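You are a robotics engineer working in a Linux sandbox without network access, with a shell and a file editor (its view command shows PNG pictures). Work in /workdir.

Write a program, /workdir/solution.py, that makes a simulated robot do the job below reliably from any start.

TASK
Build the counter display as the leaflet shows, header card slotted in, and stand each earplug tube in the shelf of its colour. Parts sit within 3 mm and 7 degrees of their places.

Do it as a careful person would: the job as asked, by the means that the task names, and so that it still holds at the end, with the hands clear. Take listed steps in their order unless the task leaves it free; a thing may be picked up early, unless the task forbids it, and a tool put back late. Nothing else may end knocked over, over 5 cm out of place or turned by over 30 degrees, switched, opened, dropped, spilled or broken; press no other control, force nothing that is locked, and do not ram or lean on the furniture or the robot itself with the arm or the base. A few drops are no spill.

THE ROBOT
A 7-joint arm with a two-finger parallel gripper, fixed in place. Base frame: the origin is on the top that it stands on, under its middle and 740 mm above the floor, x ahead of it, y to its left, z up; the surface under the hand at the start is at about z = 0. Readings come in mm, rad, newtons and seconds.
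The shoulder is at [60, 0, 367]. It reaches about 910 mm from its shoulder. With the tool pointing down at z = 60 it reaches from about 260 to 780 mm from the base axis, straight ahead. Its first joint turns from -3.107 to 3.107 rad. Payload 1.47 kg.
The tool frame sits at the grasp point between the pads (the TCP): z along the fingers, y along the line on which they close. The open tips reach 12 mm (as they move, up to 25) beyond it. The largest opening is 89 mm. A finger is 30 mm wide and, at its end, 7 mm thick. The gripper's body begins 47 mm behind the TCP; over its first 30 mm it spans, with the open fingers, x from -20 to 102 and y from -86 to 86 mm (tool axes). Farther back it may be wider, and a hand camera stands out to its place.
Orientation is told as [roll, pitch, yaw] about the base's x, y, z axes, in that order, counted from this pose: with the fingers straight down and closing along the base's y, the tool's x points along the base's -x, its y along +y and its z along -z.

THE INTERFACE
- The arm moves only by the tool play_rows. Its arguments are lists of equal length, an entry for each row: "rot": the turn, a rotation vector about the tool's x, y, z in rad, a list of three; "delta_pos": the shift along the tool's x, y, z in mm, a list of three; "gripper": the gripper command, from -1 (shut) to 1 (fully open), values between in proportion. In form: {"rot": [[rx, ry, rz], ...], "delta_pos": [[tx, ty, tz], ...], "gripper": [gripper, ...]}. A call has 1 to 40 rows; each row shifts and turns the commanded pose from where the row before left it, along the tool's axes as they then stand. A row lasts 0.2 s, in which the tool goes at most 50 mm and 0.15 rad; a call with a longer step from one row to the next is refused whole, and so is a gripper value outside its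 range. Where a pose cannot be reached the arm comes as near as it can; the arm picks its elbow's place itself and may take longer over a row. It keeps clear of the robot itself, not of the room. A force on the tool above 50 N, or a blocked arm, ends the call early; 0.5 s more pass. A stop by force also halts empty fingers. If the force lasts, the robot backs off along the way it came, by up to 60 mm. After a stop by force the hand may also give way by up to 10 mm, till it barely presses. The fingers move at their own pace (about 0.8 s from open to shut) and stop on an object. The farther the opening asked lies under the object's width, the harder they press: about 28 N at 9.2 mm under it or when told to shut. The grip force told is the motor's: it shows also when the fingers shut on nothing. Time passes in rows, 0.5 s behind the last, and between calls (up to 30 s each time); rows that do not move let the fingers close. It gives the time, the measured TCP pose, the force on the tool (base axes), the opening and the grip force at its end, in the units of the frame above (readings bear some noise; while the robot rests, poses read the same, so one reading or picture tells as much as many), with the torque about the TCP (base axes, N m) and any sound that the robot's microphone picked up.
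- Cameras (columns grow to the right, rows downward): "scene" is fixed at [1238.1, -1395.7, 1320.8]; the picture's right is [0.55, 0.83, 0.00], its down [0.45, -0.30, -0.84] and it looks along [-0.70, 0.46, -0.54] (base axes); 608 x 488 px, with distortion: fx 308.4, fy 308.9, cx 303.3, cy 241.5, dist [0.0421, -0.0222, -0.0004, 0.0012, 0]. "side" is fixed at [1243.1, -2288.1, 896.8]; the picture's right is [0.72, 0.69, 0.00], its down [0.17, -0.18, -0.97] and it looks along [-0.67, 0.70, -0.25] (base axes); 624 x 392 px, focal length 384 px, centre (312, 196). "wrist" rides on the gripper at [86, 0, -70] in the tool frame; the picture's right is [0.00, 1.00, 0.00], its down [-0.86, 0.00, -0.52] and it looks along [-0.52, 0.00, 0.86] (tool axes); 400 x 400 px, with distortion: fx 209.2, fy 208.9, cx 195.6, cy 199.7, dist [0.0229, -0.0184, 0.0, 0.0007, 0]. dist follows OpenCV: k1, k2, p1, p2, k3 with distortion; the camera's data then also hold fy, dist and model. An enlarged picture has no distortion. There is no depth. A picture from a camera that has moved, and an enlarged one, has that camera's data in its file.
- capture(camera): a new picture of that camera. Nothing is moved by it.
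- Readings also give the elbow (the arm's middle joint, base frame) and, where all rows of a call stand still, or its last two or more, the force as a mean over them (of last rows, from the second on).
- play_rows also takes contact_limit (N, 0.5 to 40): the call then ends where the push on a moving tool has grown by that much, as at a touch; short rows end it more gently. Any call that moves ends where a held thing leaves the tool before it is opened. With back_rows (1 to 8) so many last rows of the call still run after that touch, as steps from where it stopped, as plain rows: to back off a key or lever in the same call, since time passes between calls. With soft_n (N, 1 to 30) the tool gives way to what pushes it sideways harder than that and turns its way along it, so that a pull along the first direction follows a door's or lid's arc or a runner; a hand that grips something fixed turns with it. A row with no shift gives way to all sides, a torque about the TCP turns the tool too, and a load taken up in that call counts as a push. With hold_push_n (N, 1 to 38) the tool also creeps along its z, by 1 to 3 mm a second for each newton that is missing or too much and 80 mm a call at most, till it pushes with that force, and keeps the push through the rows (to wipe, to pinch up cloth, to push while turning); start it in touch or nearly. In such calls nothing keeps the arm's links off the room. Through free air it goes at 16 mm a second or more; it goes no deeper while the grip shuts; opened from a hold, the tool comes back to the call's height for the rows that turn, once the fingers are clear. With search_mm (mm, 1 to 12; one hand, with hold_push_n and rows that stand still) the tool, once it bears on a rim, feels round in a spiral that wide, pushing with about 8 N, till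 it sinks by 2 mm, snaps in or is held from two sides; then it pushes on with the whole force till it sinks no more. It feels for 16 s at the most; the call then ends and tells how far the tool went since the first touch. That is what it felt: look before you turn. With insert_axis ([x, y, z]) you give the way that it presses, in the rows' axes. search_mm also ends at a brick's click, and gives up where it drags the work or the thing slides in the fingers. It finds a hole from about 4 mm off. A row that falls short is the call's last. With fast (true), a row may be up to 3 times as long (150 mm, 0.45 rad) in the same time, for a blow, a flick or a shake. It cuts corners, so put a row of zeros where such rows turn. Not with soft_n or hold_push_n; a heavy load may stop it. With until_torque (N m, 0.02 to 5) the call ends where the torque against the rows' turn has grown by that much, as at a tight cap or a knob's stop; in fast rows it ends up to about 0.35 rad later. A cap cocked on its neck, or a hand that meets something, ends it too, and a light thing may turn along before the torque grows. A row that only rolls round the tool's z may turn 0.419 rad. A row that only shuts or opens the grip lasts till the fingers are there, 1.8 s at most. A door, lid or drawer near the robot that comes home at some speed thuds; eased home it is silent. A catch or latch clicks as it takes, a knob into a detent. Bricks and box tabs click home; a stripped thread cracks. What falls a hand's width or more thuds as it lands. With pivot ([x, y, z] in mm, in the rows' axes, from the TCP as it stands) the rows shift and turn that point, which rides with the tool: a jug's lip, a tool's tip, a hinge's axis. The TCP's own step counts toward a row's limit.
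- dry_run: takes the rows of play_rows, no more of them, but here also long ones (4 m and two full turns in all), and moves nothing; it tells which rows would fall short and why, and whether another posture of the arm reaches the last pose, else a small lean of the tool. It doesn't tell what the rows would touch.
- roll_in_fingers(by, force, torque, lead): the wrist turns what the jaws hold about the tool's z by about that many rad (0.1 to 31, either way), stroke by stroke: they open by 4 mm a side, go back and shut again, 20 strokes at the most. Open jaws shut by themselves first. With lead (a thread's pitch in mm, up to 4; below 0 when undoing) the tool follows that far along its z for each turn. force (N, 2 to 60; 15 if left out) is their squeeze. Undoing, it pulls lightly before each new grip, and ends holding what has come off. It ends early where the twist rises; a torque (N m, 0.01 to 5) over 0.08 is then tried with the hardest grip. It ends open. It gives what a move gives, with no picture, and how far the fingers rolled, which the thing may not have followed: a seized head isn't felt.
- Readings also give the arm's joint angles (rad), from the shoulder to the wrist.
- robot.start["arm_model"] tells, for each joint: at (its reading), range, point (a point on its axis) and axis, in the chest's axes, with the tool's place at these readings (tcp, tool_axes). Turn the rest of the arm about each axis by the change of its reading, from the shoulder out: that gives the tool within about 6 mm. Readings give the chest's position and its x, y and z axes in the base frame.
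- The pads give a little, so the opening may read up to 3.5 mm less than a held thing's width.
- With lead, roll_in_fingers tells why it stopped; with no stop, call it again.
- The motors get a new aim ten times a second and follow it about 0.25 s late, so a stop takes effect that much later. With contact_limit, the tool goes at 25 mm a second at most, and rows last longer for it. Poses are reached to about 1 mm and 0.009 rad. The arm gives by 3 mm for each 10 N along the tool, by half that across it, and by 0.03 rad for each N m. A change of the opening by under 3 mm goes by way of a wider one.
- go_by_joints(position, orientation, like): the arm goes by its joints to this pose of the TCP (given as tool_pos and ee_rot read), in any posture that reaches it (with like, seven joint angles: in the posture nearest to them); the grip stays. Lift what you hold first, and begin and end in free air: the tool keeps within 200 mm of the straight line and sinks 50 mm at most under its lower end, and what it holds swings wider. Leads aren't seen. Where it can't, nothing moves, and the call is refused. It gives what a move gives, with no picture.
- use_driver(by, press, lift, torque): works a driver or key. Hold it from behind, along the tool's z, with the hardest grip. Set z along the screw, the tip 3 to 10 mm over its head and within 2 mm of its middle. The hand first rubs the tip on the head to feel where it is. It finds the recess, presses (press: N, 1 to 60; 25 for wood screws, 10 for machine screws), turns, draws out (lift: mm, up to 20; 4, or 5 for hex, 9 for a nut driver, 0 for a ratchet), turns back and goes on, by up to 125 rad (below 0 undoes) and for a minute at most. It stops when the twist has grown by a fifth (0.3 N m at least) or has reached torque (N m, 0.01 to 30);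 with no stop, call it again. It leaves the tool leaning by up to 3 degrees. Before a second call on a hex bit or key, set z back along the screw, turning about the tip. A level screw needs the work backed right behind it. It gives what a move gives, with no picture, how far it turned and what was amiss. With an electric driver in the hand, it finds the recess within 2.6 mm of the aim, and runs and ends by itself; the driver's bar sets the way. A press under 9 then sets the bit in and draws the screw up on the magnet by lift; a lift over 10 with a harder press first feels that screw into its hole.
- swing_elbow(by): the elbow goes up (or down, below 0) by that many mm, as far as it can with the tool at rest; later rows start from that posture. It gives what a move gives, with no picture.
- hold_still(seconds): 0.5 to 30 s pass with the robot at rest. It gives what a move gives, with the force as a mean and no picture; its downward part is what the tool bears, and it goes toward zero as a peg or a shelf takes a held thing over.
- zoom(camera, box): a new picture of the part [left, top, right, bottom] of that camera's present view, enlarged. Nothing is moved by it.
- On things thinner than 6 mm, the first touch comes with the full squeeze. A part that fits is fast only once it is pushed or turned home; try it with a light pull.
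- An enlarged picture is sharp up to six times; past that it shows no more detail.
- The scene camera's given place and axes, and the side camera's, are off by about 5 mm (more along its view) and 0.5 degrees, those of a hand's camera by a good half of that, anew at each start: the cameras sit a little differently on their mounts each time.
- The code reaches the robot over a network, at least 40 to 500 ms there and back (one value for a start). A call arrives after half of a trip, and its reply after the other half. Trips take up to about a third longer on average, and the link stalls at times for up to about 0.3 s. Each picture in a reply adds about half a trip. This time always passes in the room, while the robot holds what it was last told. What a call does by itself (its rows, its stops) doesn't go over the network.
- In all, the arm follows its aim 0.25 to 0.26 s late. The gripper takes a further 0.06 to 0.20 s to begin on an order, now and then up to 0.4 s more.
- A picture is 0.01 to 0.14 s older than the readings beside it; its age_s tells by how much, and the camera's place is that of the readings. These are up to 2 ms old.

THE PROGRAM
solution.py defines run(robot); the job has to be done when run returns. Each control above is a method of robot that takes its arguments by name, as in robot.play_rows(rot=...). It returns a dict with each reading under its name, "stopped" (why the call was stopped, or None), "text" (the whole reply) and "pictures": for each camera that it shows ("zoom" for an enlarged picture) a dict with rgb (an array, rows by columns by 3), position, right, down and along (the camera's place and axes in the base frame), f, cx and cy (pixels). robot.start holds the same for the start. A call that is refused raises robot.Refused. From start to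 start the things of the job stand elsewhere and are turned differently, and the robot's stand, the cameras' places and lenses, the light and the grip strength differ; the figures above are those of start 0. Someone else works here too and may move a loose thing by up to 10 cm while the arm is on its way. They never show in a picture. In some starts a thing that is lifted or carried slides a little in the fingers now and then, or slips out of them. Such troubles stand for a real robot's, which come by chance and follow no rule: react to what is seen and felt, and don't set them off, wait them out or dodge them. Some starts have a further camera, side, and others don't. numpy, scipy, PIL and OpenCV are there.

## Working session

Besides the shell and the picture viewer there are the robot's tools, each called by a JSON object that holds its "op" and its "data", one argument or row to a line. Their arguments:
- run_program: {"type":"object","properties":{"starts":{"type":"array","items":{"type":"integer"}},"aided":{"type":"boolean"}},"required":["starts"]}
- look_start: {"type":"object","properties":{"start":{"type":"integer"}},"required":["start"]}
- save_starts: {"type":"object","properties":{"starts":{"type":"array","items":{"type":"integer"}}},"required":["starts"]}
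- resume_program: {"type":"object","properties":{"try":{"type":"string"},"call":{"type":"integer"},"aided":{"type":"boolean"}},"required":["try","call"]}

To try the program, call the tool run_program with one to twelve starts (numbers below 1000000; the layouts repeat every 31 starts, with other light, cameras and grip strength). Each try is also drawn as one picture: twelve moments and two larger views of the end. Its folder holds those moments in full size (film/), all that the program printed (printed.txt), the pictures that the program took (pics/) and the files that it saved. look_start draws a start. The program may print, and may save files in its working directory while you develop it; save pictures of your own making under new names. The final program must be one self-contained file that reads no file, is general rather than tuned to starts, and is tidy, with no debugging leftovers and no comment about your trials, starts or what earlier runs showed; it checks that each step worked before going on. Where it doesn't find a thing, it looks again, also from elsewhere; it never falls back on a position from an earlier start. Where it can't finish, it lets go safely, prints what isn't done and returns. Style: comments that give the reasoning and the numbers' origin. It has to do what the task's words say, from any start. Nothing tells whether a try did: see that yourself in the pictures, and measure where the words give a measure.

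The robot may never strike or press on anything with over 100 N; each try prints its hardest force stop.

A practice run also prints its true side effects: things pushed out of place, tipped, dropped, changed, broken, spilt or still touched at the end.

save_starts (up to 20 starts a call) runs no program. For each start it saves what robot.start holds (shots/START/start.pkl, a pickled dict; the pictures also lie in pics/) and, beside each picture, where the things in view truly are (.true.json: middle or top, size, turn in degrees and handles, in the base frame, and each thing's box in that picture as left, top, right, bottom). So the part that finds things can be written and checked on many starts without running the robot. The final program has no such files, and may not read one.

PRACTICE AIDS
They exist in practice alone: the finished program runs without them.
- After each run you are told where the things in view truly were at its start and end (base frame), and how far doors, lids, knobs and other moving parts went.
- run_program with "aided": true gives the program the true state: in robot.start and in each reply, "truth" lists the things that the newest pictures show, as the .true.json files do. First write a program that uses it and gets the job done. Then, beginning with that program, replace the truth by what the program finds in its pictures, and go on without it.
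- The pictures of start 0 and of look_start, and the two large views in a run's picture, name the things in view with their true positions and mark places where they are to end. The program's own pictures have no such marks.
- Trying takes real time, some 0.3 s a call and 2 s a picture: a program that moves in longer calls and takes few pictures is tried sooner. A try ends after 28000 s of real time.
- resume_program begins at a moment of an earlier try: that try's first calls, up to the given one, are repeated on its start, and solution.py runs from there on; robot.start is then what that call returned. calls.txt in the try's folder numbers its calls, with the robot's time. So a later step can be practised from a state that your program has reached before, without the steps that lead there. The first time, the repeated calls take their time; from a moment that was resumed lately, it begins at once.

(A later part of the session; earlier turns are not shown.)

```bash
cd /workdir && cat src/g_plan.py src/h_work.py
```

```text
# ---------------------------------------------------------------------------
# Ways to hold each part.  A hold is the tool's pose in the part's frame.  In a square hold
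# the pads lie flat on the part, so that it is known how it sits; from any other hold the
# part is only put down again, somewhere handier.
# ---------------------------------------------------------------------------
Hold = collections.namedtuple("Hold", "tool cost square")


def pad_tips(width):
    return np.array([(x, y, tip_reach(width)) for x in (-15, 15) for y in (-width / 2, width / 2)])


def side_holds():
    """Over the top step, above the centre of mass; the camera looks along the steps."""
    return [Hold(pose((0, y, z), tool_axes(-np.pi / 2, tilt)), 0.03 * abs(y - 17) + 0.03 * (z - 81), True)
            for y in (17, 25) for z in (81, 87) for tilt in (0, 0.15, -0.15, 0.3, 0.45)]


def card_holds():
    return [Hold(pose((0, 0, 80), tool_axes(heading, tilt)), 0.0, True)
            for heading in (0, np.pi) for tilt in (0, 0.15, -0.15, 0.3, -0.3)]


def shelf_holds():
    """Across its width; `depth` is how far the higher finger gets below the top face."""
    holds = []
    for x, tilt, roll, depth in itertools.product((0, 22, -22, 45, -45), np.arange(-4, 5) * 0.15,
                                                  (0, 0.1, -0.1, 0.2, -0.2, 0.28, -0.28, 0.4, -0.4), (12, 9, 6, 3)):
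        axes = tool_axes(0, tilt, roll)
        tips = pad_tips(34) @ axes.T
        higher = max(tips[0::2, 2].min(), tips[1::2, 2].min())
        place = np.array([x - tips[:, 0].mean(), -tips[:, 1].mean(), SHELF_HALF[2] - depth - higher])
        holds.append(Hold(pose(place, axes), (x / 40) ** 2 + ((12 - depth) / 6) ** 2 + abs(roll), roll == 0))
    return holds


def tube_holds():
    """At any angle to its axis, with the pads' middle or, where the floor is near, with their tips.

    The pads grip from `low` upward, which leaves the lower end free for the hole."""
    holds, line, tip = [], np.arange(-70, 70, 0.5), tip_reach(18)
    for tilt in sorted({*range(-24, 25, 2), -9, -7, 7, 9}) * np.array(0.1):
        axes = tool_axes(0, tilt)
        way = np.sign(axes[0, 2])
        shifts = [-axes[0, 2] * (tip - 12)]
        if abs(tilt) > 0.5:
            shifts += [way * (beyond - (way * pad_tips(18) @ axes[0]).max()) for beyond in (6.5, 4.5)]
        for x, low in itertools.product(shifts, (0, 6, -8)):
            axis = np.column_stack([np.full_like(line, -x), 0 * line, line]) @ axes
            gripped = line[(np.abs(axis[:, 0]) < 15) & (np.abs(axis[:, 2] - tip + 19) < 19)]
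            length = min(np.ptp(gripped), TUBE_HALF - low)
            cost = max(0, 20 - length) / 12 + abs(low) / 20 + (0.3 if x == shifts[-1] != shifts[0] else 0)
            holds.append(Hold(pose((x, 0, low - gripped.min()), axes), cost, True))
    return holds


HOLDS = {Side: side_holds(), Card: card_holds(), Shelf: shelf_holds(), Tube: tube_holds()}

# ---------------------------------------------------------------------------
# What stands where, and which grasps and places are free
# ---------------------------------------------------------------------------
BACK_OFF, LIFT = 55.0, 35.0  # from a grasp along the fingers, which clears every part; straight up
PUTTING_DOWN = 4.0           # the cost of a second grasp, where a tool that leans by 1 rad costs 1
Grasp = collections.namedtuple("Grasp", "frame hold opening cost")
Place = collections.namedtuple("Place", "pose final")


def backed(tools, by=BACK_OFF):
    return tools @ pose((0, 0, -by))


def raised(tools, by):
    return pose((0, 0, by)) @ tools


class World:
    def __init__(self, kinematics, board):
        self.kinematics, self.board, self.plinth = kinematics, board, board
        self.leaflet = board @ level(0, 175, 0)  # it stands behind the board; this does until it has been seen
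        self.sides, self.shelves, self.tubes, self.parts = [Side(), Side()], [], [], []
        self.card = Card()
        self.failed = []  # the tool's poses in grasps that came to nothing

    def follow(self, leaflet, order):
        """Takes the shelves' order from the leaflet."""
        self.leaflet = leaflet
        for side, x in zip(self.sides, SIDE_HOLDERS_X):
            side.pose = self.board @ level(x, 0, 0, BOARD_TOP)
        self.card.pose = self.board @ level(*CARD_HOLDER, 0, BOARD_TOP)
        self.shelves = [Shelf(colour) for colour in order]
        self.tubes = [Tube(colour) for colour in order[::-1] for _ in HOLES_X]  # the top shelf first
        self.parts = self.sides + self.shelves + [self.card]

    def shift(self, board, plinth):
        """What stands on the board or the plinth goes along with it."""
        on_board = Boxes.of(BOARD).at(self.board)
        for thing in self.parts + self.tubes:
            if thing.placed:
                thing.pose = plinth @ inv(self.plinth) @ thing.pose
            elif thing.pose is not None and on_board.distance(thing.pose[:3, 3] * [1, 1, 0])[0] <= 0.5:
                thing.pose = board @ inv(self.board) @ thing.pose
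        self.board, self.plinth = board, plinth

    @property
    def floor(self):
        return TABLE + Boxes.of(BOARD).at(self.board)

    def solids(self, *without, leaflet=True):
        """Everything that stands on the table or the board."""
        boxes = ROBOT_BOXES + (FITTINGS + WALL).at(self.board) + (LEAFLET_BOXES if leaflet else NOTHING).at(self.leaflet)
        for thing in self.parts + self.tubes:
            if thing.pose is not None and thing not in without:
                boxes += thing.boxes.at(thing.pose)
        return boxes

    def hiding(self, *without, leaflet=True):
        return self.solids(*without, leaflet=leaflet) + Boxes.of(BOARD).at(self.board)

    def settle(self, thing, T):
        """A thing that is seen all but level on the table or the board rests exactly so."""
        if T is None:
            return None
        for rest, height, _ in thing.lies:
            up = T[:3, :3] @ rest[2] if rest[2, 2] else unit(EZ - T[2, 2] * T[:3, 2])
            for floor in (0.0, BOARD_TOP):
                if up[2] > np.cos(thing.level_within) and abs(T[2, 3] - height - floor) < 3:
                    return pose((*T[:2, 3], height + floor), turn(np.cross(up, EZ)) @ T[:3, :3])
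        return T

    def seat(self, part):
        """Where a side, a shelf or the card belongs, by the leaflet."""
        if part is self.card:
            return self.plinth @ level(0, FORK_Y, 0, SLOT_FLOOR + FORK_FLOOR - NOTCH_TOP)
        if part in self.sides:
            return self.plinth @ level((SLOT_X, -SLOT_X)[self.sides.index(part)], 0, 0, SLOT_FLOOR)
        y, z = STEPS[self.shelves.index(part)]
        return self.plinth @ level(0, y, 0, SLOT_FLOOR + z + SHELF_HALF[2])

    def shelf_of(self, tube):
        return next(shelf for shelf in self.shelves if shelf.colour == tube.colour)

    def holes(self, tube):
        """The poses of tubes that stand in the shelf of this tube's colour."""
        return [self.shelf_of(tube).pose @ pose((x, 0, SHELF_HALF[2] - HOLE_DEPTH + TUBE_HALF)) for x in HOLES_X]

    def seats(self, thing):
        """All poses in which the thing is in its place."""
        if thing in self.parts:
            return thing.alike(self.seat(thing))
        taken = [tube.pose for tube in self.tubes if tube.placed and tube is not thing]
        return np.concatenate([thing.alike(hole) for hole in self.holes(thing)
                               if all(gap(hole, other)[0] > 15 for other in taken)])

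    def loose(self):
        return [thing for thing in self.shelves + self.tubes if not thing.placed and thing.pose is not None]

    def in_the_way(self, part):
        """Loose things that stand where the part goes, or that the finished display would shut in."""
        display = functools.reduce(Boxes.__add__, [other.boxes.at(self.seat(other)) for other in self.parts])
        for thing in self.loose():
            room = thing.boxes.clearance([thing.pose], display, 100)[0]
            if thing is not part and room < 100:
                solids = self.solids(*self.parts, *self.tubes) + display
                if room < 8 or (thing in self.tubes and self.grasp_costs(thing, solids)[2].min() > 2):
                    yield thing

    def spots(self, thing):
        """Poses in which the thing can be put down for a new grasp, and what each costs."""
        places = apply(self.board, grid([-300, -210, 150, 185, 220, 255, 290], np.arange(-55, 111, 33), [BOARD_TOP]))
        places = np.vstack([places.reshape(-1, 3), apply(self.board, [(x, -185, 0) for x in range(-100, 301, 50)])])
        far = np.linalg.norm(places[:, :2], axis=1)
        solids, poses, costs = self.solids(thing), [np.zeros((0, 4, 4))], [[]]
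        for rest, height, cost in thing.lies:
            options = np.array([pose(place + height * EZ, turn(EZ * yaw) @ rest) for place in places
                                for yaw in turn_of(self.board)[2] + np.arange(12) * np.pi / 6])
            room = thing.boxes.clearance(options, solids, 60)
            price = cost + np.repeat(((far - 520) / 250) ** 2, 12) + (60 - room) / 30
            # All of it has to lie on the board, or all of it off the board.
            outside = Boxes.of(BOARD).at(self.board).distance(placed(options, thing.corners) * [1, 1, 0])[..., 0]
            price[(room < 18) | ((outside.max(1) > 0) & (outside.min(1) < 18))] = np.inf
            if rest[2, 2] < 0.5:  # a tube is laid down so that a slanting grasp from its cap's end can stand it up
                slanting = pose((22 * rest[2, 0], 0, 22), tool_axes(0, -0.7 * rest[2, 0]))
                price += self.rate(options @ slanting, thing.width, thing.width + thing.slack[0], solids)
            best = np.argsort(price)[:min(120, np.isfinite(price).sum())]
            poses.append(options[best])
            costs.append(price[best])
        return np.concatenate(poses), np.concatenate(costs)

    def rate(self, tools, width, opening, solids, above=LIFT):
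        """The cost of opening or shutting the fingers at each tool pose; infinite if it can't be done."""
        cost = np.arccos(np.clip(-tools[:, 2, 2], -1, 1)) ** 2
        cost[cost > 1.1] = np.inf
        for poses, gape in ((tools, width), (tools, opening), (backed(tools, 25), opening), (backed(tools), opening),
                            (raised(tools, above), width)):
            left, hand = np.flatnonzero(np.isfinite(cost)), hand_boxes(gape)
            room = hand.clearance(poses[left], solids + ROBOT_BOXES.grown(10), 8)
            height = hand.clearance(poses[left], self.floor, 1.5)
            cost[left] += np.where((room > 1.5) & (height > -0.5), (8 - room) ** 2 / 60 + 2 * (1.5 - height), np.inf)
        for poses in (tools, backed(tools), raised(tools, above)):
            left = np.flatnonzero(np.isfinite(cost))
            q, reached = self.kinematics.inverse(poses[left])
            # Near a stretched or folded elbow, or the end of the wrist's turn, little is left to correct with.
            strain = np.maximum(0, np.column_stack([0.9 - q[:, 3], 3 * (q[:, 3] - 3.0), np.abs(q[:, 6]) - 2.7]))
            cost[left] += np.where(reached, 0.5 * strain.sum(1) + 0.3 * np.abs(q[:, 2]), np.inf)
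        return cost

    def best_place(self, thing, hold, seats, spots, solids, limit=np.inf):
        """The cheapest place for a thing in this hold, and its cost."""
        grip = thing.width + thing.slack[-1]
        if hold.square and len(seats):
            tools = seats @ hold.tool
            cost = self.rate(tools, thing.width, grip, solids, thing.depth + 10) + 1.5 * (1 - tools[:, 2, 2] ** 2)
            cost[-tools[:, 2, 2] < np.cos(0.85)] = np.inf
            if cost.min() < np.inf:
                return Place(seats[cost.argmin()], True), cost.min()
        if limit < PUTTING_DOWN:
            return None, np.inf
        poses, prices = spots()
        for drop in (0, 4, 8) if len(poses) else ():  # the fingers may reach below the thing
            cost = self.rate(raised(poses, drop) @ hold.tool, thing.width, grip, solids) + prices + PUTTING_DOWN + drop / 4
            if cost.min() < np.inf:
                return Place(raised(poses[cost.argmin()], drop), False), cost.min()
        return None, np.inf

    def grasp_costs(self, thing, solids):
        """The thing's frames, and the best opening and the cost for each frame and hold."""
        frames, holds = thing.alike(thing.pose), HOLDS[type(thing)]
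        tools = (frames[:, None] @ np.array([hold.tool for hold in holds])).reshape(-1, 4, 4)
        openings = thing.width + np.array(thing.slack)
        costs = np.array([self.rate(tools, thing.width, opening, solids) + 0.4 * i for i, opening in enumerate(openings)])
        costs = costs.reshape(len(openings), len(frames), len(holds)) + [hold.cost for hold in holds]
        return frames, openings[costs.argmin(0)], costs.min(0)

    def plan(self, thing, aside=False, without=()):
        """The grasp that is cheapest together with the place that it allows, or None.

        A grasp that has just failed costs extra, so that another way gets its turn."""
        solids = self.solids(thing, *without)
        frames, openings, costs = self.grasp_costs(thing, solids)
        holds, best, least = HOLDS[type(thing)], None, np.inf
        seats, spots = () if aside else self.seats(thing), functools.cache(lambda: self.spots(thing))
        for failed in self.failed:
            tools = frames[:, None] @ np.array([hold.tool for hold in holds])
            unlike = np.linalg.norm((tools - failed)[..., :3, :] / [0.4, 0.4, 0.4, 12], axis=(2, 3))
            costs = costs + 2 * np.exp(-unlike ** 2)
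        for h in np.argsort(costs.min(0))[:120]:
            f = costs[:, h].argmin()
            if costs[f, h] >= least:
                break
            total = costs[f, h] + self.best_place(thing, holds[h], seats, spots, solids, least - costs[f, h])[1]
            if total < least:
                best, least = Grasp(frames[f], holds[h], openings[f, h], total), total
        return best
# ---------------------------------------------------------------------------
# Moving about and looking
# ---------------------------------------------------------------------------
class Scout:
    """Takes the hand from place to place and keeps the world up to date from what it sees."""

    def __init__(self, robot):
        self.robot, self.arm = robot, Arm(robot)
        self.raw = robot.start["pictures"]["wrist"]
        self.lens = Lens(self.raw, self.arm.tool)
        self.world = None
        self.held, self.hold = None, None  # the thing in the fingers, and how it sits there

    def moving_boxes(self):
        boxes = hand_boxes(self.arm.opening)
        return boxes + self.held.boxes.at(inv(self.hold.tool)) if self.held else boxes

    def obstacles(self):
        return self.world.solids(self.held) + self.world.floor if self.world else ROBOT_BOXES + TABLE.grown(200)

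    def travel(self, target):
        """Up, over and down by the joints, no higher than is needed to pass everything by 15 mm."""
        kinematics, moving, obstacles = self.arm.kinematics, self.moving_boxes(), self.obstacles()

        def room(a, b):
            count = 3 + int(np.abs(b - a).max() / 0.03)
            return moving.clearance(kinematics.forward(np.linspace(a, b, count))[0], obstacles, 15).min()

        def ladder(T, q):
            """Postures above this one, drawn a little towards the middle of the reach, and the room on the way."""
            inward = unit(T[:3, 3] * [1, 1, 0]) * np.clip(480 - np.hypot(*T[:2, 3]), -100, 100) / 400
            heights = np.array([25, 55, 90, 140, 200])
            above, reached = kinematics.inverse([shifted(T, h * EZ + max(0, h - 90) * inward) for h in heights])
            spare = 1.5 - min(2.5, room(q, q))
            return [(0, q, np.inf)] + [(h, up, room(q, up) + spare) for h, up in zip(heights[reached], above[reached])
                                       if np.abs(up - q).max() < 1.5]

        (goal,), (reached,) = kinematics.inverse(target)
        if not reached:
            raise Failed("a pose is out of reach")
        start, best = self.arm.joints, (-np.inf, None)
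        if np.abs(goal - start).max() < 0.02:
            return self.arm.jump(target, goal)
        for (_, a, first), (_, b, last) in sorted(itertools.product(ladder(self.arm.aim, start), ladder(target, goal)),
                                                  key=lambda pair: pair[0][0] + pair[1][0]):
            least = room(a, b) if min(first, last) > 0 else min(first, last)
            if least > best[0]:
                best = least, [start, a, b, goal]
            if least >= 15:
                break
        if best[0] < 1:
            raise Failed("there is no free way")
        # Short stretches keep the arm's own way close to the one that was checked.
        stops = [q for a, b in itertools.pairwise(best[1])
                 for q in np.linspace(a, b, 1 + int(np.ceil(np.abs((b - a) / STRETCH).max())))[1:]]
        for q in stops[:-1]:
            self.arm.jump(kinematics.forward(q[None])[0][0], q)
        self.arm.jump(target, goal)

    def picture(self, around=None):
        """The wrist camera's whole view or, enlarged, the part around some points."""
        self.arm.play([], rest=1)  # a picture may be older than the last move
        size = np.array(self.raw["rgb"].shape[1::-1])
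        low, high = np.zeros(2), size
        if around is not None:
            local = apply(inv(self.arm.tool @ self.lens.mount), around)
            pixels = local[:, :2] / np.maximum(local[:, 2:], 1) * self.raw["f"] + [self.raw["cx"], self.raw["cy"]]
            pixels = np.clip(pixels, 0, size)
            width = np.clip(np.ptp(pixels, axis=0).max() + 50, 100, size.min())
            low = np.clip((pixels.min(0) + pixels.max(0) - width) / 2, 0, size - width)
            high = low + width
        reply = self.robot.zoom(camera="wrist", box=[int(v) for v in (*low, *high)])
        return Picture(reply["pictures"]["zoom"], self.lens, self.arm.tool, self.arm.opening)

    def view(self, camera, target, headings=None, around=None):
        """A picture of the target from about the given place, or None if the hand can't get there."""
        headings = np.arange(16) * np.pi / 8 if headings is None else headings
        axes = np.array([tool_axes(heading, tilt) for heading in headings for tilt in np.arange(-0.3, 1.01, 0.13)])
        outward = unit(camera * [1, 1, 0]) * np.sign(480 - np.hypot(*camera[:2]))
        for shift in range(0, 200, 30):
            tools = np.array([pose(camera + shift * outward - R @ self.lens.mount[:3, 3], R) for R in axes])
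            # The fingers fill the lower part of the picture, so the target is put above its middle.
            seen = unit(np.array([apply(inv(tool @ self.lens.mount), target) for tool in tools]))
            off = np.arccos(np.clip(seen @ unit(np.array([0, -0.25, 1])), -1, 1))
            q, reached = self.arm.kinematics.inverse(tools)
            free = self.moving_boxes().clearance(tools, self.obstacles() + ROBOT_BOXES.grown(10), 18) >= 18
            cost = np.where(reached & free & (off < 0.35) & (q[:, 3] > 0.6) & (q[:, 3] < 3.05),
                            3 * off + np.abs(q[:, 2]) + 0.15 * np.abs(q - self.arm.joints).sum(1), np.inf)
            if cost.min() < np.inf:
                try:
                    self.travel(tools[cost.argmin()])
                    return self.picture(around)
                except Dropped:
                    raise
                except Failed:
                    continue
        return None

    def views(self, board, pairs, **options):
        """Pictures for pairs of a camera's place and a target in the board's frame."""
        pictures = [self.view(apply(board, camera), apply(board, target), **options) for camera, target in pairs]
        return [picture for picture in pictures if picture]

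    def overview(self, board, shift=0.0):
        """Two rows of places above the board, from which everything is seen from several sides."""
        places = ((330, -170), (330, 70), (140, 70), (140, -170), (-60, -170), (-60, 70), (-260, 70), (-220, -60))
        return self.views(board, [((x + shift, y + shift / 2, 390), (0.95 * x, 0.5 * y - 20, 0)) for x, y in places])

    def get_bearings(self):
        """Finds the board, measures the camera's mounting on it, reads the leaflet and finds the loose things."""
        self.arm.open_to(FULL_OPENING)
        self.arm.move(shifted(self.arm.aim, max(0, 400 - self.arm.aim[2, 3]) * EZ))
        pictures, board = [], None
        for bearings in ((0.7, 0.0, -0.7), (-1.4, -0.35, 0.35, 1.4), (2.1, -2.1)):
            for bearing in bearings:
                self.travel(pose((60 + 330 * np.cos(bearing), 330 * np.sin(bearing), 400), tool_axes(bearing, 0.5)))
                pictures.append(self.picture())
            self.lens.balance(pictures)
            board = find_board(pictures)
            if board is not None:
                break
        else:
            raise Failed("the board was not found")
        self.world = world = World(self.arm.kinematics, board)
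        pictures += self.overview(board)
        # The mounting error turns with the hand, so views of the plinth from four sides show it.
        close = []
        for heading in np.arange(-1, 3) * np.pi / 2:
            close += self.views(board, [((20 + 90 * np.cos(heading), -50 + 70 * np.sin(heading), 300), (20, -60, 20))],
                                headings=turn_of(board)[2] + heading + np.array([-0.3, 0, 0.3]),
                                around=apply(board, block(-130, 170, -140, 90, 11, 27)))
        world.board = world.plinth = fit(pictures + close, BOARD_SHAPES + PLINTH_SHAPES, board, SLIDING, (10, 5, 3, 2),
                                         ROBOT_BOXES, (4, 4, 6, 0.008, 0.008, 0.008), 4).pose
        self.check_plinth(close, world.hiding())
        for shift in (50, -50, None):
            hiding = world.hiding(leaflet=False)
            leaflet = find_leaflet(pictures, world.board, hiding)
            order = leaflet is not None and read_order(pictures, leaflet, hiding)
            if order:
                world.follow(leaflet, order)
                return self.locate_all(pictures)
            if shift:
                pictures += self.views(world.board, [((x + shift, -40, 330), (x, 230, 70)) for x in (-90, 90)])
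        raise Failed("the leaflet could not be read")

    def survey(self, shift=0.0):
        self.arm.open_to(FULL_OPENING)
        self.locate_all(self.overview(self.world.board, shift))

    def locate_all(self, pictures):
        world = self.world
        space = grid(np.arange(-480, 520, 7.0), np.arange(-330, 290, 7.0), np.arange(6, 150, 8.0)).reshape(-1, 3)
        self.locate(pictures, [thing for thing in world.shelves + world.tubes if not thing.placed],
                    apply(world.board, space))

    def locate(self, pictures, loose, space):
        """Finds these shelves and tubes, beginning from the given points in space."""
        world = self.world
        search = ColourSearch(pictures, world.hiding(*loose), space)
        for drawing in DRAWINGS[:2] + [STEP_DRAWINGS]:
            search.explain(apply(world.leaflet, drawing))
        search.explain(apply(world.card.pose, Card.boxes.corners().reshape(-1, 3)), COLOURS.index("blue"))
        for thing in world.shelves + world.tubes:
            if thing not in loose and thing.pose is not None:
                search.explain(apply(thing.pose, thing.corners), COLOURS.index(thing.colour))
        for thing in loose:
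            thing.pose = world.settle(thing, search.find(thing))
        for thing in loose:
            if isinstance(thing, Tube) and thing.pose is not None and thing.pose[2, 2] < 0.9:
                self.find_cap(thing, pictures)

    def find_cap(self, tube, pictures):
        """Looks closely at a tube that lies or leans, to tell at which end its cap is."""
        middle, hiding = tube.pose[:3, 3], self.world.hiding(tube)
        across = unit(np.cross(tube.pose[:3, 2], EZ))
        for aside in (0 * across, 70 * across, -70 * across):
            camera = middle + 175 * EZ + aside - 70 * tube.pose[2, 2] * self.world.board[:3, 1]
            picture = self.view(camera, middle, around=apply(tube.pose, tube.corners))
            if picture:
                pictures = pictures + [picture]
                tube.pose = fit(pictures, tube.shapes(tube.pose), tube.pose, FREE, (3, 2, 1.5), hiding).pose
                evidence = cap_evidence(picture, tube.pose, hiding)
                tube.pose = self.world.settle(tube, tube.pose @ pose(axes=turn(EX * np.pi * (evidence < 0))))
                if abs(evidence) > 1:
                    return

    def check_plinth(self, pictures, hiding):
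        """The board can slide on the table, and the plinth has some play between its corner blocks."""
        world, leeway = self.world, (3, 3, 0.1, 1e-4, 1e-4, 0.01)
        board = fit(pictures, BOARD_SHAPES, world.board, leeway, (5, 3, 1.5), hiding)
        plinth = fit(pictures, PLINTH_SHAPES, world.plinth, leeway, (5, 3, 1.5), hiding)
        world.shift(board.pose if board.share > 0.5 and gap(board.pose, world.board)[0] > 1 else world.board,
                    plinth.pose if plinth.share > 0.4 else world.plinth)
```

```bash
cd /workdir && cat src/i_build.py src/j_run.py src/z_dev.py; cat build.sh dev.py; cat t2.py
```

```text
# ---------------------------------------------------------------------------
# Handling the parts
# ---------------------------------------------------------------------------
IN_FINGERS = (4, 0.1, 4, 0.002, 0.15, 0.002)  # between flat pads a thing can only slide and pivot


class Builder(Scout):
    def __init__(self, robot):
        super().__init__(robot)
        self.aside = False  # whether the held thing is only to be put out of the way
        self.misses = 0     # how often it has not gone into its place

    def look_again(self, thing, frame):
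        """The thing's pose from close by, just before the grasp: someone may have moved it."""
        if not isinstance(thing, (Shelf, Tube)):
            return frame
        picture, hiding = self.picture(apply(frame, thing.corners)), self.world.hiding(thing)
        resting = np.abs(self.world.settle(thing, shifted(frame, EZ))[2, 3] - frame[2, 3]) < 1e-6
        upright = frame[2, 2] > 0.999
        sway = 0.003 if resting else 0.04
        leeway = (4, 4, 0.1 if resting else 1.0, sway, sway, 1e-4 if upright and isinstance(thing, Tube) else 0.06)
        seen = fit([picture], thing.shapes(frame), frame, leeway, (6, 3, 2, 1.5), hiding, about=pose(frame[:3, 3]))
        if seen.sought < 12:
            return frame
        if seen.share < 0.55 or coloured_share([picture], thing, seen.pose, hiding) < 0.8:
            raise Failed(f"the {thing} is no longer where it was seen")
        return seen.pose

    def pick(self, thing, grasp, aside):
        """Takes the thing up, unless it turns out to lie so differently that the grasp needs planning anew."""
        arm, hold = self.arm, grasp.hold
        planned = grasp.frame @ hold.tool
        try:
            arm.open_to(grasp.opening)
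            self.travel(backed(planned))
        except Failed:
            self.world.failed.append(planned)
            raise
        thing.pose = self.look_again(thing, grasp.frame)
        tool = thing.pose @ hold.tool
        far, turned = gap(tool, planned)
        if far > 3 or turned > 0.08:
            return
        self.world.failed.append(tool)
        arm.move(backed(tool, 30))
        arm.move(tool, step=5, contact_limit=5)
        reached = gap(arm.tool, tool)[0] < 2.5
        if reached:
            arm.open_to(0)
        # The pads give, so the opening reads up to 3.5 mm less than the width.
        if not reached or not max(1.5, thing.width - 3.5) < arm.opening < thing.width + (1.5 if hold.square else 5):
            arm.open_to(grasp.opening)
            arm.move(backed(tool), step=15)
            raise Failed(f"the fingers did not get hold of the {thing}")
        inside = inv(arm.tool) @ thing.pose
        self.hold = hold._replace(tool=inv(centred(inside, thing.across) if hold.square else inside))
        self.held, self.aside, self.misses, arm.holding = thing, aside, 0, arm.opening
        arm.move(raised(arm.aim, LIFT), step=7)
        self.world.failed.pop()

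    def look_in_hand(self):
        """Measures how the thing sits in the fingers, for it may have slid."""
        thing, grip = self.held, self.arm.tool @ pose((0, 0, 12))
        expected = self.arm.tool @ inv(self.hold.tool)
        picture = self.picture(apply(expected, thing.corners))

        def attempt(T, leeway, reaches=(5, 3, 2, 1)):
            return fit([picture], thing.shapes(T), T, leeway, reaches, spacing=1.0, about=grip)

        # The old pose stands unless another one explains clearly more of the edges.
        still = attempt(expected, np.multiply(IN_FINGERS, 0.02), (1.5, 1))
        if still.share > 0.85:
            return
        guesses = [grip @ pose((0, 0, slide), turn(EY * pivot)) @ inv(grip) @ expected
                   for slide in (0, 7) for pivot in (0, 0.12, -0.12, 0.25, -0.25, 0.45, -0.45, 0.7, -0.7)]
        if not self.hold.square:
            guesses.append(self.arm.tool @ centred(inv(self.hold.tool), thing.across))
        best = max((attempt(T, IN_FINGERS if self.hold.square else FREE) for T in guesses),
                   key=lambda seen: seen.share * np.sqrt(seen.found))
        if best.share > max(0.5, still.share + 0.2) and isinstance(thing, (Shelf, Tube)):
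            self.hold = self.hold._replace(tool=inv(best.pose) @ self.arm.tool)

    def checking_pose(self, tool):
        """Close above the place; for a tube, where nothing of its own colour is seen behind it."""
        thing, world = self.held, self.world
        options = np.array([shifted(tool, (thing.depth + up) * EZ + aside * world.board[:3, 1])
                            for up in (22, 60, 95, 130) for aside in (0, -45, 45)])
        if not isinstance(thing, Tube):
            return options[0]
        alike = LEAFLET_BOXES.at(world.leaflet)
        for other in world.parts + world.tubes:
            if other is not thing and other.pose is not None and other.colour == thing.colour:
                alike += other.boxes.at(other.pose)
        eye, points = self.lens.mount[:3, 3], apply(inv(self.hold.tool), thing.inside)
        rays = (points + np.arange(20, 300, 8)[:, None, None] * unit(points - eye)).reshape(-1, 3)
        cost = np.clip(12 - alike.distance(placed(options, rays)).min((1, 2)), 0, 12) + 0.1 * np.arange(len(options))
        cost[self.moving_boxes().clearance(options, self.obstacles(), 15) < 15] += 50
        cost[~self.arm.kinematics.inverse(options)[1]] += 100
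        return options[cost.argmin()]

    def choose_place(self):
        thing, world = self.held, self.world
        seats = () if self.aside or (self.misses > 2 and thing.lies) else world.seats(thing)
        place, _ = world.best_place(thing, self.hold, seats, lambda: world.spots(thing), world.solids(thing))
        if place is None:
            raise Failed(f"there is no place for the {thing} as it is held")
        return place

    def put(self):
        """Sets the held thing into its place or, where that can't be done, down on a free spot."""
        arm, thing, before = self.arm, self.held, self.hold.tool
        place = self.choose_place()
        self.travel(self.checking_pose(place.pose @ before))
        self.look_in_hand()
        far, turned = gap(before, self.hold.tool)
        if far > 3 or turned > 0.06:
            return  # it has slid so far that the place has to be chosen anew
        tool = place.pose @ self.hold.tool
        above = raised(tool, thing.depth + 22)
        self.travel(above)
        arm.move(raised(tool, -2), step=5, contact_limit=4)
        if place.final and not self.press_home(thing, tool):
            self.misses += 1
            arm.move(raised(arm.aim, max(0, above[2, 3] - arm.aim[2, 3])), step=7)
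            self.check_display([self.picture()])
            raise Failed(f"the {thing} did not go into its place")
        self.let_go(place.pose)
        thing.placed = place.final
        if place.final:
            self.inspect(thing)
        else:
            self.find_again(thing)

    def press_home(self, thing, tool):
        """A push takes it over the chamfers.  Only if it stays on the rim does the hand feel round for
        the opening: a search inside the opening would drag the board about."""
        arm = self.arm
        down = (-EZ @ arm.aim[:3, :3]).tolist()

        def left():
            return arm.tool[2, 3] - tool[2, 3]

        for _ in range(3):
            before = left()
            if before < 1.2:
                break
            arm.play([arm.aim], rest=5, hold_push_n=12, insert_axis=down)
            arm.play([], rest=1)
            if before - left() < 4.5:
                break
        if left() > 7:
            arm.play([arm.aim], rest=2, hold_push_n=10, search_mm=3, insert_axis=down)
        return left() < thing.seated_within

    def let_go(self, T):
        arm, thing = self.arm, self.held
        # The fingers open as wide as there is room for, and draw back along themselves.
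        solids = self.world.solids(thing)
        arm.open_to(next((thing.width + slack for slack in thing.slack
                          if hand_boxes(thing.width + slack).clearance([arm.aim], solids, 3)[0] > 2), thing.width + thing.slack[-1]))
        thing.pose, self.held = T, None
        arm.move(backed(raised(arm.aim, 1), 30), step=8)
        arm.move(backed(arm.aim, BACK_OFF - 30))

    def find_again(self, thing):
        """After it has been put down: it may have rolled, turned or fallen over."""
        middle = thing.pose[:3, 3]
        self.arm.open_to(60)
        pictures = [self.view(middle + (*offset, 210), middle) for offset in circle(75, 3)]
        space = grid(*[np.arange(-130, 131, 5.0)] * 2, np.arange(5, 60, 6.0)).reshape(-1, 3) + middle * [1, 1, 0]
        self.locate([picture for picture in pictures if picture], [thing], space)

    def check_display(self, pictures):
        """The plinth has play between its corner blocks and the shelves on their tabs: measures them anew."""
        world = self.world
        carried = self.moving_boxes().at(self.arm.tool) if self.held else NOTHING
        self.check_plinth(pictures, world.hiding(self.held) + carried)
        for shelf in world.shelves:
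            if shelf.placed:
                hiding = world.hiding(shelf, self.held) + carried
                seen = fit(pictures, shelf.shapes(shelf.pose), shelf.pose, (2, 2, 0.1, 0.002, 0.002, 0.01), (3, 2, 1), hiding)
                if seen.share > 0.5:
                    shelf.pose = seen.pose

    def inspect(self, *things):
        """Looks at the display from the front and confirms that these things sit as they should."""
        world = self.world
        self.arm.open_to(FULL_OPENING)
        pictures = self.views(world.board, [((0, -160, 280), (0, 0, 70))],
                              around=apply(world.board, np.vstack([block(-150, 150, -130, 0, 11, 20), (0, 57, 150)])))
        self.check_display(pictures)
        for thing in things:
            if not self.sits(thing, pictures):
                thing.placed = False
                raise Failed(f"the {thing} does not sit in its place")

    def sits(self, thing, pictures):
        return True


def centred(inside, across):
    """The pose in the tool's frame that a thing takes when the pads have closed on it."""
    normal = inside[:3, :3] @ across
    return pose(inside[:3, 3] * [1, 0, 1], turn(np.cross(normal, EY * np.sign(normal[1]))) @ inside[:3, :3])


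# ---------------------------------------------------------------------------
# The job
# ---------------------------------------------------------------------------
def next_move(world):
    """What to take next, by which grasp, and whether it is only to be put aside; None when all is done.

    The leaflet's order is: sides, shelves from the bottom up, card, tubes."""
    part = next((part for part in world.parts if not part.placed), None)
    wanted = [part] if part else [tube for tube in world.tubes if not tube.placed]
    if not wanted:
        return None
    known = [thing for thing in wanted if thing.pose is not None]
    if not known:
        raise Failed(f"the {wanted[0]} was not found")
    for thing in world.in_the_way(part) if part else ():
        if grasp := world.plan(thing, aside=True):
            return thing, grasp, True
    for thing in known:
        if grasp := world.plan(thing):
            return thing, grasp, False
    # Nothing can be grasped as things stand, so the neighbour that is in the way goes first.
    for thing in known:
        near = sorted((other for other in world.loose() if other is not thing),
                      key=lambda other: thing.boxes.at(thing.pose).distance(other.pose[:3, 3]).min())[:4]
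        for count, other in enumerate(near, 1):
            if world.plan(thing, without=near[:count]) and (grasp := world.plan(other, aside=True)):
                return other, grasp, True
    raise Failed(f"there is no way to grasp the {known[0]}")


def build(builder):
    builder.get_bearings()
    world, troubles, stale = builder.world, 0, False
    for _ in range(120):  # 15 things take two steps each if all goes well
        try:
            if builder.held:
                builder.put()
            elif stale:
                builder.survey(shift=(0, 45, -45)[troubles % 3])
                stale = False
            elif move := next_move(world):
                builder.pick(*move)
            else:
                builder.inspect(*world.parts, *world.tubes)
                return
        except Failed as trouble:
            print(f"Trying again: {trouble}.")
            if isinstance(trouble, Dropped):
                builder.held.pose, builder.held = None, None
            troubles, stale = troubles + 1, True
            if troubles > 15:
                raise
    raise Failed("it took too many attempts")


def run(robot):
    builder = Builder(robot)
    try:
        build(builder)
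        print("The display is built and filled.")
    except Failed as trouble:
        print(f"Stopped: {trouble}.")
        world = builder.world
        missing = [str(thing) for thing in world.parts + world.tubes if not thing.placed] if world else []
        print("Not in place:", ", ".join(missing) or "everything")


# ---- development only ----
import pickle, time, traceback
_run = run
def run(robot):
    import sys
    log = open('log.txt', 'w'); PICS = []; state = {}
    np.set_printoptions(precision=1, suppress=True, linewidth=200)
    def say(*a):
        b = state.get('b')
        print(f"{b.arm.reply['t']:6.0f}" if b else '', *a, file=log, flush=True)
    def B(T):
        w = state['b'].world
        if T is None: return None
        L = inv(w.board) @ T
        return f"{L[:3,3]} tilt{np.degrees(np.arccos(np.clip(abs(L[2,2]),0,1))):.0f}{'v' if L[2,2]<0 else ''} yaw{np.degrees(np.arctan2(L[1,0],L[0,0])):.0f}"
    class R:
        start = robot.start; Refused = robot.Refused
        def __getattr__(s, n):
            def f(**k):
                try: r = getattr(robot, n)(**k)
                except robot.Refused as e: say('   REFUSED', n, str(e)[:150]); raise
                state['n'] = state.get('n', 0) + 1
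                if n == 'zoom': state['zoom'] = r
                if 'hold_push_n' in k: say('    push' + 'search' * ('search_mm' in k), str(r['stopped'])[17:50], 'z', round(r['tool_pos'][2] - state['z'], 1), 'F', r['force'])
                elif (r.get('stopped') and 'as was asked' not in r['stopped']) or 'sound' in r['text']:
                    say('   ', n, {x: y for x, y in k.items() if x in ('contact_limit', 'hold_push_n', 'search_mm')}, str(r.get('stopped'))[:110], r.get('sound', ''), 'op', r.get('opening'), 'F', r.get('force'))
                if 'tool_pos' in r: state['z'] = r['tool_pos'][2]
                return r
            return f
    def truth_of(T, kind):
        tr = [t for t in state['zoom'].get('truth') or [] if kind.lower() in t['name']]
        if not tr or T is None: return ''
        c = apply(T, {'Tube': (0, 0, 3.5), 'Side': (0, 0, 65), 'Card': (0, 0, 40), 'Shelf': (0, 0, 0)}[kind])
        t = min(tr, key=lambda t: np.linalg.norm(t['centre'] - c))
        return f"[err {(c - t['centre']) @ state['b'].world.board[:3,:3]} tilt {np.degrees(np.arccos(min(1,T[2,2]))):.0f}/{t.get('tilt')}]"
    def wrap(cls, name, after=None, before=None):
        old = getattr(cls, name)
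        def new(self, *a, **k):
            if isinstance(self, Scout): state['b'] = self
            x = before(self, *a, **k) if before else None
            state.setdefault('stack', []).append(name)
            try: r = old(self, *a, **k)
            finally: state['stack'].pop()
            if after: after(self, r, x, *a, **k)
            return r
        setattr(cls, name, new)
    def pic(s, p, x, *a, **k):
        z = state['zoom']; w = s.world
        PICS.append(dict(tag='/'.join(state['stack']), data=z['pictures']['zoom'], tool=p.tool, opening=s.arm.opening, truth=z.get('truth'), t=s.arm.reply['t'], n=state['n'],
                         held=s.held and (w.parts + w.tubes).index(s.held), hold=s.held and s.hold.tool, mount=s.lens.mount, cast=s.lens.cast,
                         world=w and (w.board, w.plinth, w.leaflet, [(type(t).__name__, t.colour, t.pose, t.placed) for t in w.parts + w.tubes])))
    wrap(Scout, 'picture', pic)
    g = globals(); oldfit = g['fit']
    def fit2(*a, **k):
        r = oldfit(*a, **k); state['fit'] = r; state.setdefault('fits', []).append(r); return r
    g['fit'] = fit2
    oldcap = g['cap_evidence']
    def cap2(*a):
        r = oldcap(*a); say('  cap', round(r, 1), B(a[1]), truth_of(a[1] @ pose(axes=turn(EX * np.pi * (r < 0))), 'Tube')); return r
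    g['cap_evidence'] = cap2
    def fs(i=-1): f = state['fits'][i]; return f"{f.found}/{f.sought}"
    wrap(Scout, 'get_bearings'); wrap(Scout, 'survey'); wrap(Scout, 'find_cap'); wrap(Builder, 'find_again'); wrap(Builder, 'inspect')
    wrap(Scout, 'locate', lambda s, r, x, p, loose, sp: say('LOCATE', len(p), '; '.join(f"{t} {B(t.pose)}" for t in loose)))
    wrap(Builder, 'pick', lambda s, r, x, *a: say('  picked', s.arm.opening if s.held else 'NO'),
         lambda s, t, gr, aside: say('PICK', t, B(t.pose), 'tool', B(gr.frame @ gr.hold.tool), f"cost {gr.cost:.1f} open {gr.opening}", 'aside' * aside))
    wrap(Builder, 'look_again', lambda s, r, x, t, f: r is not f and say(f'  again #{len(PICS)-1}', fs(), (r - f)[:3, 3], truth_of(r, type(t).__name__)))
    def inhand(s, r, x):
        T = s.arm.tool @ inv(s.hold.tool); E = s.arm.tool @ inv(x[0])
        say(f'  inhand #{len(PICS)-1}', fs(x[1] + 1), len(state['fits']) - x[1], 'used', (T - E)[:3, 3] @ s.arm.tool[:3, :3], f"{np.degrees(gap(T,E)[1]):.1f}", truth_of(T, type(s.held).__name__))
    wrap(Builder, 'look_in_hand', inhand, lambda s: (s.hold.tool, len(state['fits'])))
    wrap(Builder, 'choose_place', lambda s, r, x: say('PUT', s.held, 'final' if r.final else 'spot', B(r.pose), 'tool', B(r.pose @ s.hold.tool)))
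    wrap(Builder, 'press_home', lambda s, r, x, t, tool: say('  home', r, f'{x:.1f}', (s.arm.tool - tool)[:3, 3] @ s.world.board[:3, :3]), lambda s, t, tool: s.arm.tool[2, 3] - tool[2, 3])
    wrap(Builder, 'sits', lambda s, r, x, t, p: say(f'  sits #{len(PICS)-1}', t, r, B(t.pose), truth_of(t.pose, type(t).__name__), 'plinth', B(s.world.plinth)[:16]))
    oldprint = print
    def pr(*a, **k):
        if 'file' in k: return oldprint(*a, **k)
        say('!!!!', *a); oldprint(*a)
    g['print'] = pr
    t0 = time.process_time()
    try: _run(R())
    except Exception: traceback.print_exc(file=log); oldprint('CRASH', traceback.format_exc()[-300:])
    say('cpu', round(time.process_time() - t0), 'calls', state['n'], 'pics', len(PICS))
    pickle.dump(PICS, open('pics.pkl', 'wb')); log.close()
#!/bin/bash
# build.sh [dev]
cd /workdir; cat src/[a-s]_*.py > solution.py
[ "$1" = dev ] && cat src/z_dev.py >> solution.py
python3 -m py_compile solution.py && python3 -m pyflakes solution.py 2>/dev/null; wc -l solution.py
import glob,pickle,numpy as np,sys,time
from PIL import Image
from mont import mont
from ds import *
for _f in sorted(glob.glob('/workdir/src/[a-s]_*.py')): exec(compile(open(_f).read(),_f,'exec'))
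np.set_printoptions(precision=2,suppress=True,linewidth=170)
def toolof(r): return pose(r["tool_pos"], Rotation.from_euler("xyz", r["ee_rot"]).as_matrix() @ TOOL_DOWN)
def pics(s):
    LOG,TR,B,st=load(s);lens=Lens(st['pictures']['wrist'],toolof(st))
    P=[Picture(l[2],lens,toolof(l[1]),l[1]['opening']) for l in LOG]
    for p,l in zip(P,LOG): p.tag=l[0];p.raw=l[2]['rgb']
    lens.balance(P[:3])
    return P,TR,B,lens
def classes(p):
    o=np.repeat(p.rgb.mean(2,keepdims=True),3,2)*0.6
    for n,c in (('wood',(200,160,60)),('red',(255,0,0)),('green',(0,255,0)),('blue',(40,80,255))):
        m=p.feature(n)[...,None];o=o*(1-m)+m*np.array(c)
    return o
def draw(p,shapes=(),T=np.eye(4),s=2,gain=1.4,img=None,col=(255,255,255),cover=None):
    im=np.clip((p.rgb if img is None else img)*gain,0,255).astype(np.uint8)
    if cover is not None: im[p.depths(cover)<300]//=2
    im=cv2.resize(im,None,fx=s,fy=s,interpolation=cv2.INTER_CUBIC)
    for f,c in shapes:
        pts,n=p.outline(apply(T,c),1.0)
        for u in (p.project(pts)[0]+.5)*s-.5:
            u=np.round(u).astype(int)
            if (u>=0).all() and (u<400*s).all(): im[u[1],u[0]]=col
    return Image.fromarray(im)

def bc(*s): return Boxes.of(s).corners()[0]
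def dims(sets,feature,span,reach=1.5):
    """sets: list of (pictures,T,hiding); refine the six faces of a box"""
    span=np.array(span,float)
    for it,rc in enumerate((reach*2,reach,reach)):
        A=[];b=[]
        for P,T,hid in sets:
            for p in P:
                if not hasattr(p,'cov'): p.cov=p.depths(hid)
                pts,out=p.outline(apply(T,bc(*span)),1.0)
                if not len(pts): continue
                px,d=p.project(pts);ok=p.read(p.cov,px,0)>d-4
                if not ok.any(): continue
                pts,out,px,d=pts[ok],out[ok],px[ok],d[ok]
                f=p.edges(feature,px,out,max(2,rc*p.f/d.mean()))
                pl=unit(np.column_stack([out,-((out*(px-p.centre)).sum(1)+f)/p.f]));loc=apply(inv(p.camera),pts)
                own=pl@p.camera[:3,:3].T@T[:3,:3];l=apply(inv(T),pts)
                J=np.stack([own[:,k//2]*(np.abs(l[:,k//2]-span[k])<1e-4) for k in range(6)],1)
                g=np.isfinite(f);w=1/np.hypot(.5*d/p.f,.15)
                A.append((J*w[:,None])[g]);b.append(((pl*loc).sum(1)*w)[g])
        A=np.concatenate(A);b=np.concatenate(b);x=np.zeros(6)
        for _ in range(8):
            w=1/(1+((b+A@x)/1.5)**2)**2
            x=-np.linalg.solve(A.T*w@A+np.eye(6)*3,A.T@(w*b))
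        span+=x
    return span,np.median(np.abs(b+A@x)),len(b)
def orth(p,T,O,U,V,ur,vr,s=4,grid=10,gain=1.3):
    import ortho as o
    C=inv(T)@p.camera
    return o.ortho(dict(position=C[:3,3],right=C[:3,0],down=C[:3,1],along=C[:3,2],f=p.f,cx=p.centre[0]+.5,cy=p.centre[1]+.5,rgb=p.raw),O,U,V,ur,vr,s,grid,gain)
class RL:
    def __init__(s,run):
        s.L=pickle.load(open(glob.glob(f'/workdir/runs/{run}*/pics.pkl')[0],'rb'))
    def pic(s,i):
        d=s.L[i];l=Lens.__new__(Lens);l.mount=l.nominal=d['mount'];l.cast=d['cast']
        p=Picture(d['data'],l,d['tool'],d['opening']);p.raw=d['data']['rgb'];return p
    def world(s,i):
        b,pl,lf,th=s.L[i]['world'];w=World(None,b);w.follow(lf,[t[1] for t in th[2:5]]);w.plinth=pl
        for t,x in zip(w.parts+w.tubes,th): t.pose,t.placed=x[2],x[3]
        return w
    def held(s,i):
        w=s.world(i);d=s.L[i];return (w.parts+w.tubes)[d['held']],d['tool']@inv(d['hold'])
def sheet(ims,cols=3,size=400):
    W=Image.new('RGB',(cols*size,size*((len(ims)+cols-1)//cols)))
    for k,im in enumerate(ims): W.paste(im.resize((size,size)),(k%cols*size,k//cols*size))
    W.save('/workdir/v/a.png')
def drawe(p,th,Ts,s=1,gain=1.5,cols=((255,255,255),(255,0,255),(255,255,0))):
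    im=np.clip(p.rgb*gain,0,255).astype(np.uint8);im=cv2.resize(im,None,fx=s,fy=s,interpolation=cv2.INTER_CUBIC)
    for T,col in zip(Ts,cols):
        e=th.edges;eye=apply(inv(T),p.camera[:3,3])
        f=sum(((eye-e[:,:3])*n).sum(1)>0 for n in (e[:,6:9],e[:,9:12]));e=e[(f>=e[:,12])&(f<=e[:,13])]
        for k in (-.25,.25):
          for u in (p.project(apply(T,e[:,:3]+k*e[:,3:6]*e[:,14:]))[0]+.5)*s-.5:
            u=np.round(u).astype(int)
            if (u>=0).all() and (u<400*s).all(): im[u[1],u[0]]=col
    return Image.fromarray(im)
CEN={'Tube': (0, 0, 3.5), 'Side': (0, 0, 65), 'Card': (0, 0, 40), 'Shelf': (0, 0, 0)}
def terr(d,th,T):
    k=type(th).__name__;tr=[t for t in d['truth'] or [] if k.lower() in t['name']]
    if not tr: return np.full(3,np.nan),np.nan,np.nan
    c=apply(T,CEN[k]);t=min(tr,key=lambda t:np.linalg.norm(t['centre']-c))
    return c-t['centre'],np.degrees(np.arccos(np.clip(T[2,2],-1,1))),t.get('tilt') or 0
def runs(n): return sorted(d.split('/')[-2] for d in glob.glob(f'/workdir/runs/{n}*/pics.pkl'))
KIN=Kinematics(pickle.load(open('/workdir/shots/0/start.pkl','rb')))
def why(w,th,top=6):
    solids=w.solids(th);frames=th.alike(th.pose);H=HOLDS[type(th)]
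    tools=(frames[:,None]@np.array([h.tool for h in H])).reshape(-1,4,4)
    lean=np.arccos(np.clip(-tools[:,2,2],-1,1));tools=tools[lean<1.05];lean=lean[lean<1.05]
    wd=getattr(H[0],'width',None) or th.width;op=wd+8
    room=np.min([hand_boxes(g).clearance(P,solids+ROBOT_BOXES.grown(10),8) for P,g in ((tools,wd),(tools,op),(backed(tools,25),op),(backed(tools),op),(raised(tools,LIFT),wd))],0)
    h=np.min([hand_boxes(g).clearance(tools,w.floor,3) for g in (wd,op)],0)
    ik=[KIN.inverse(P)[1] for P in (tools,backed(tools),raised(tools,LIFT))]
    ok=np.all(ik,0)
    print(len(tools),'room ok',(room>1.5).sum(),'floor ok',(h>-.5).sum(),'ik',[x.sum() for x in ik],'room&floor',((room>1.5)&(h>-.5)).sum(),'all',((room>1.5)&(h>-.5)&ok).sum())
    m=np.minimum(room-1.5,h+.5)-50*~ok
    for k in np.argsort(-m)[:top]: print('  ',apply(inv(w.board),tools[k,:3,3]),'z',tools[k,:3,2]@w.board[:3,:3],'room %.1f floor %.1f'%(room[k],h[k]),ok[k])
from dev import *
A={};bad=[]
for run in runs('013')[int(sys.argv[1])::2]:
  R=RL(run);ii=[i for i,d in enumerate(R.L) if d['tag']=='get_bearings']
  j=[i for i,d in enumerate(R.L) if d['world'] and d['world'][3]][0];w=R.world(j);P=[R.pic(i) for i in ii]
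  for p in P: p.lens=R.pic(j).lens
  tr={}
  for i in ii:
    for t in R.L[i]['truth'] or []: tr[tuple(t['centre'])]=t
  d=dict(truth=list(tr.values()))
  loose=w.shelves+w.tubes;old=[t.pose for t in loose];t0=time.time()
  space=apply(w.board,grid(np.arange(-480, 520, 7.0), np.arange(-330, 290, 7.0), np.arange(6, 150, 8.0)).reshape(-1, 3))
  S=ColourSearch(P,w.hiding(*loose),space)
  for drawing in DRAWINGS[:2] + [STEP_DRAWINGS]: S.explain(apply(w.leaflet, drawing))
  S.explain(apply(w.card.pose, Card.corners), 2)
  for th in loose:
    DEBUG.clear();T=S.find(th)
    if T is None: print(run,th,'NONE',[round(f.share,2) for _,f in DEBUG]);continue
    e,a,b=terr(d,th,T);f=DEBUG[-1][1];da=abs(a-b) if b<90 else min(abs(a-b),abs(180-a-b))
    A.setdefault(type(th).__name__,[]).append((np.linalg.norm(e) if b<20 or isinstance(th,Shelf) else 0,da,f.share,f.sought))
    if A[type(th).__name__][-1][0]>2 or da>3 or len(DEBUG)>1: print(run[9:],th,e,round(a),b,[round(f.share,2) for _,f in DEBUG])
  for c in COLOURS:
    for K in (Tube,Shelf):
      DEBUG.clear();S.find(K(c));bad+=[round(f.share,2) for _,f in DEBUG]
  print(run,round(time.time()-t0))
for k,v in A.items(): print(k,len(v),'err tilt share sought\n',np.percentile(v,[0,50,90,100],axis=0))
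print('false',sorted(bad)[-8:])
```

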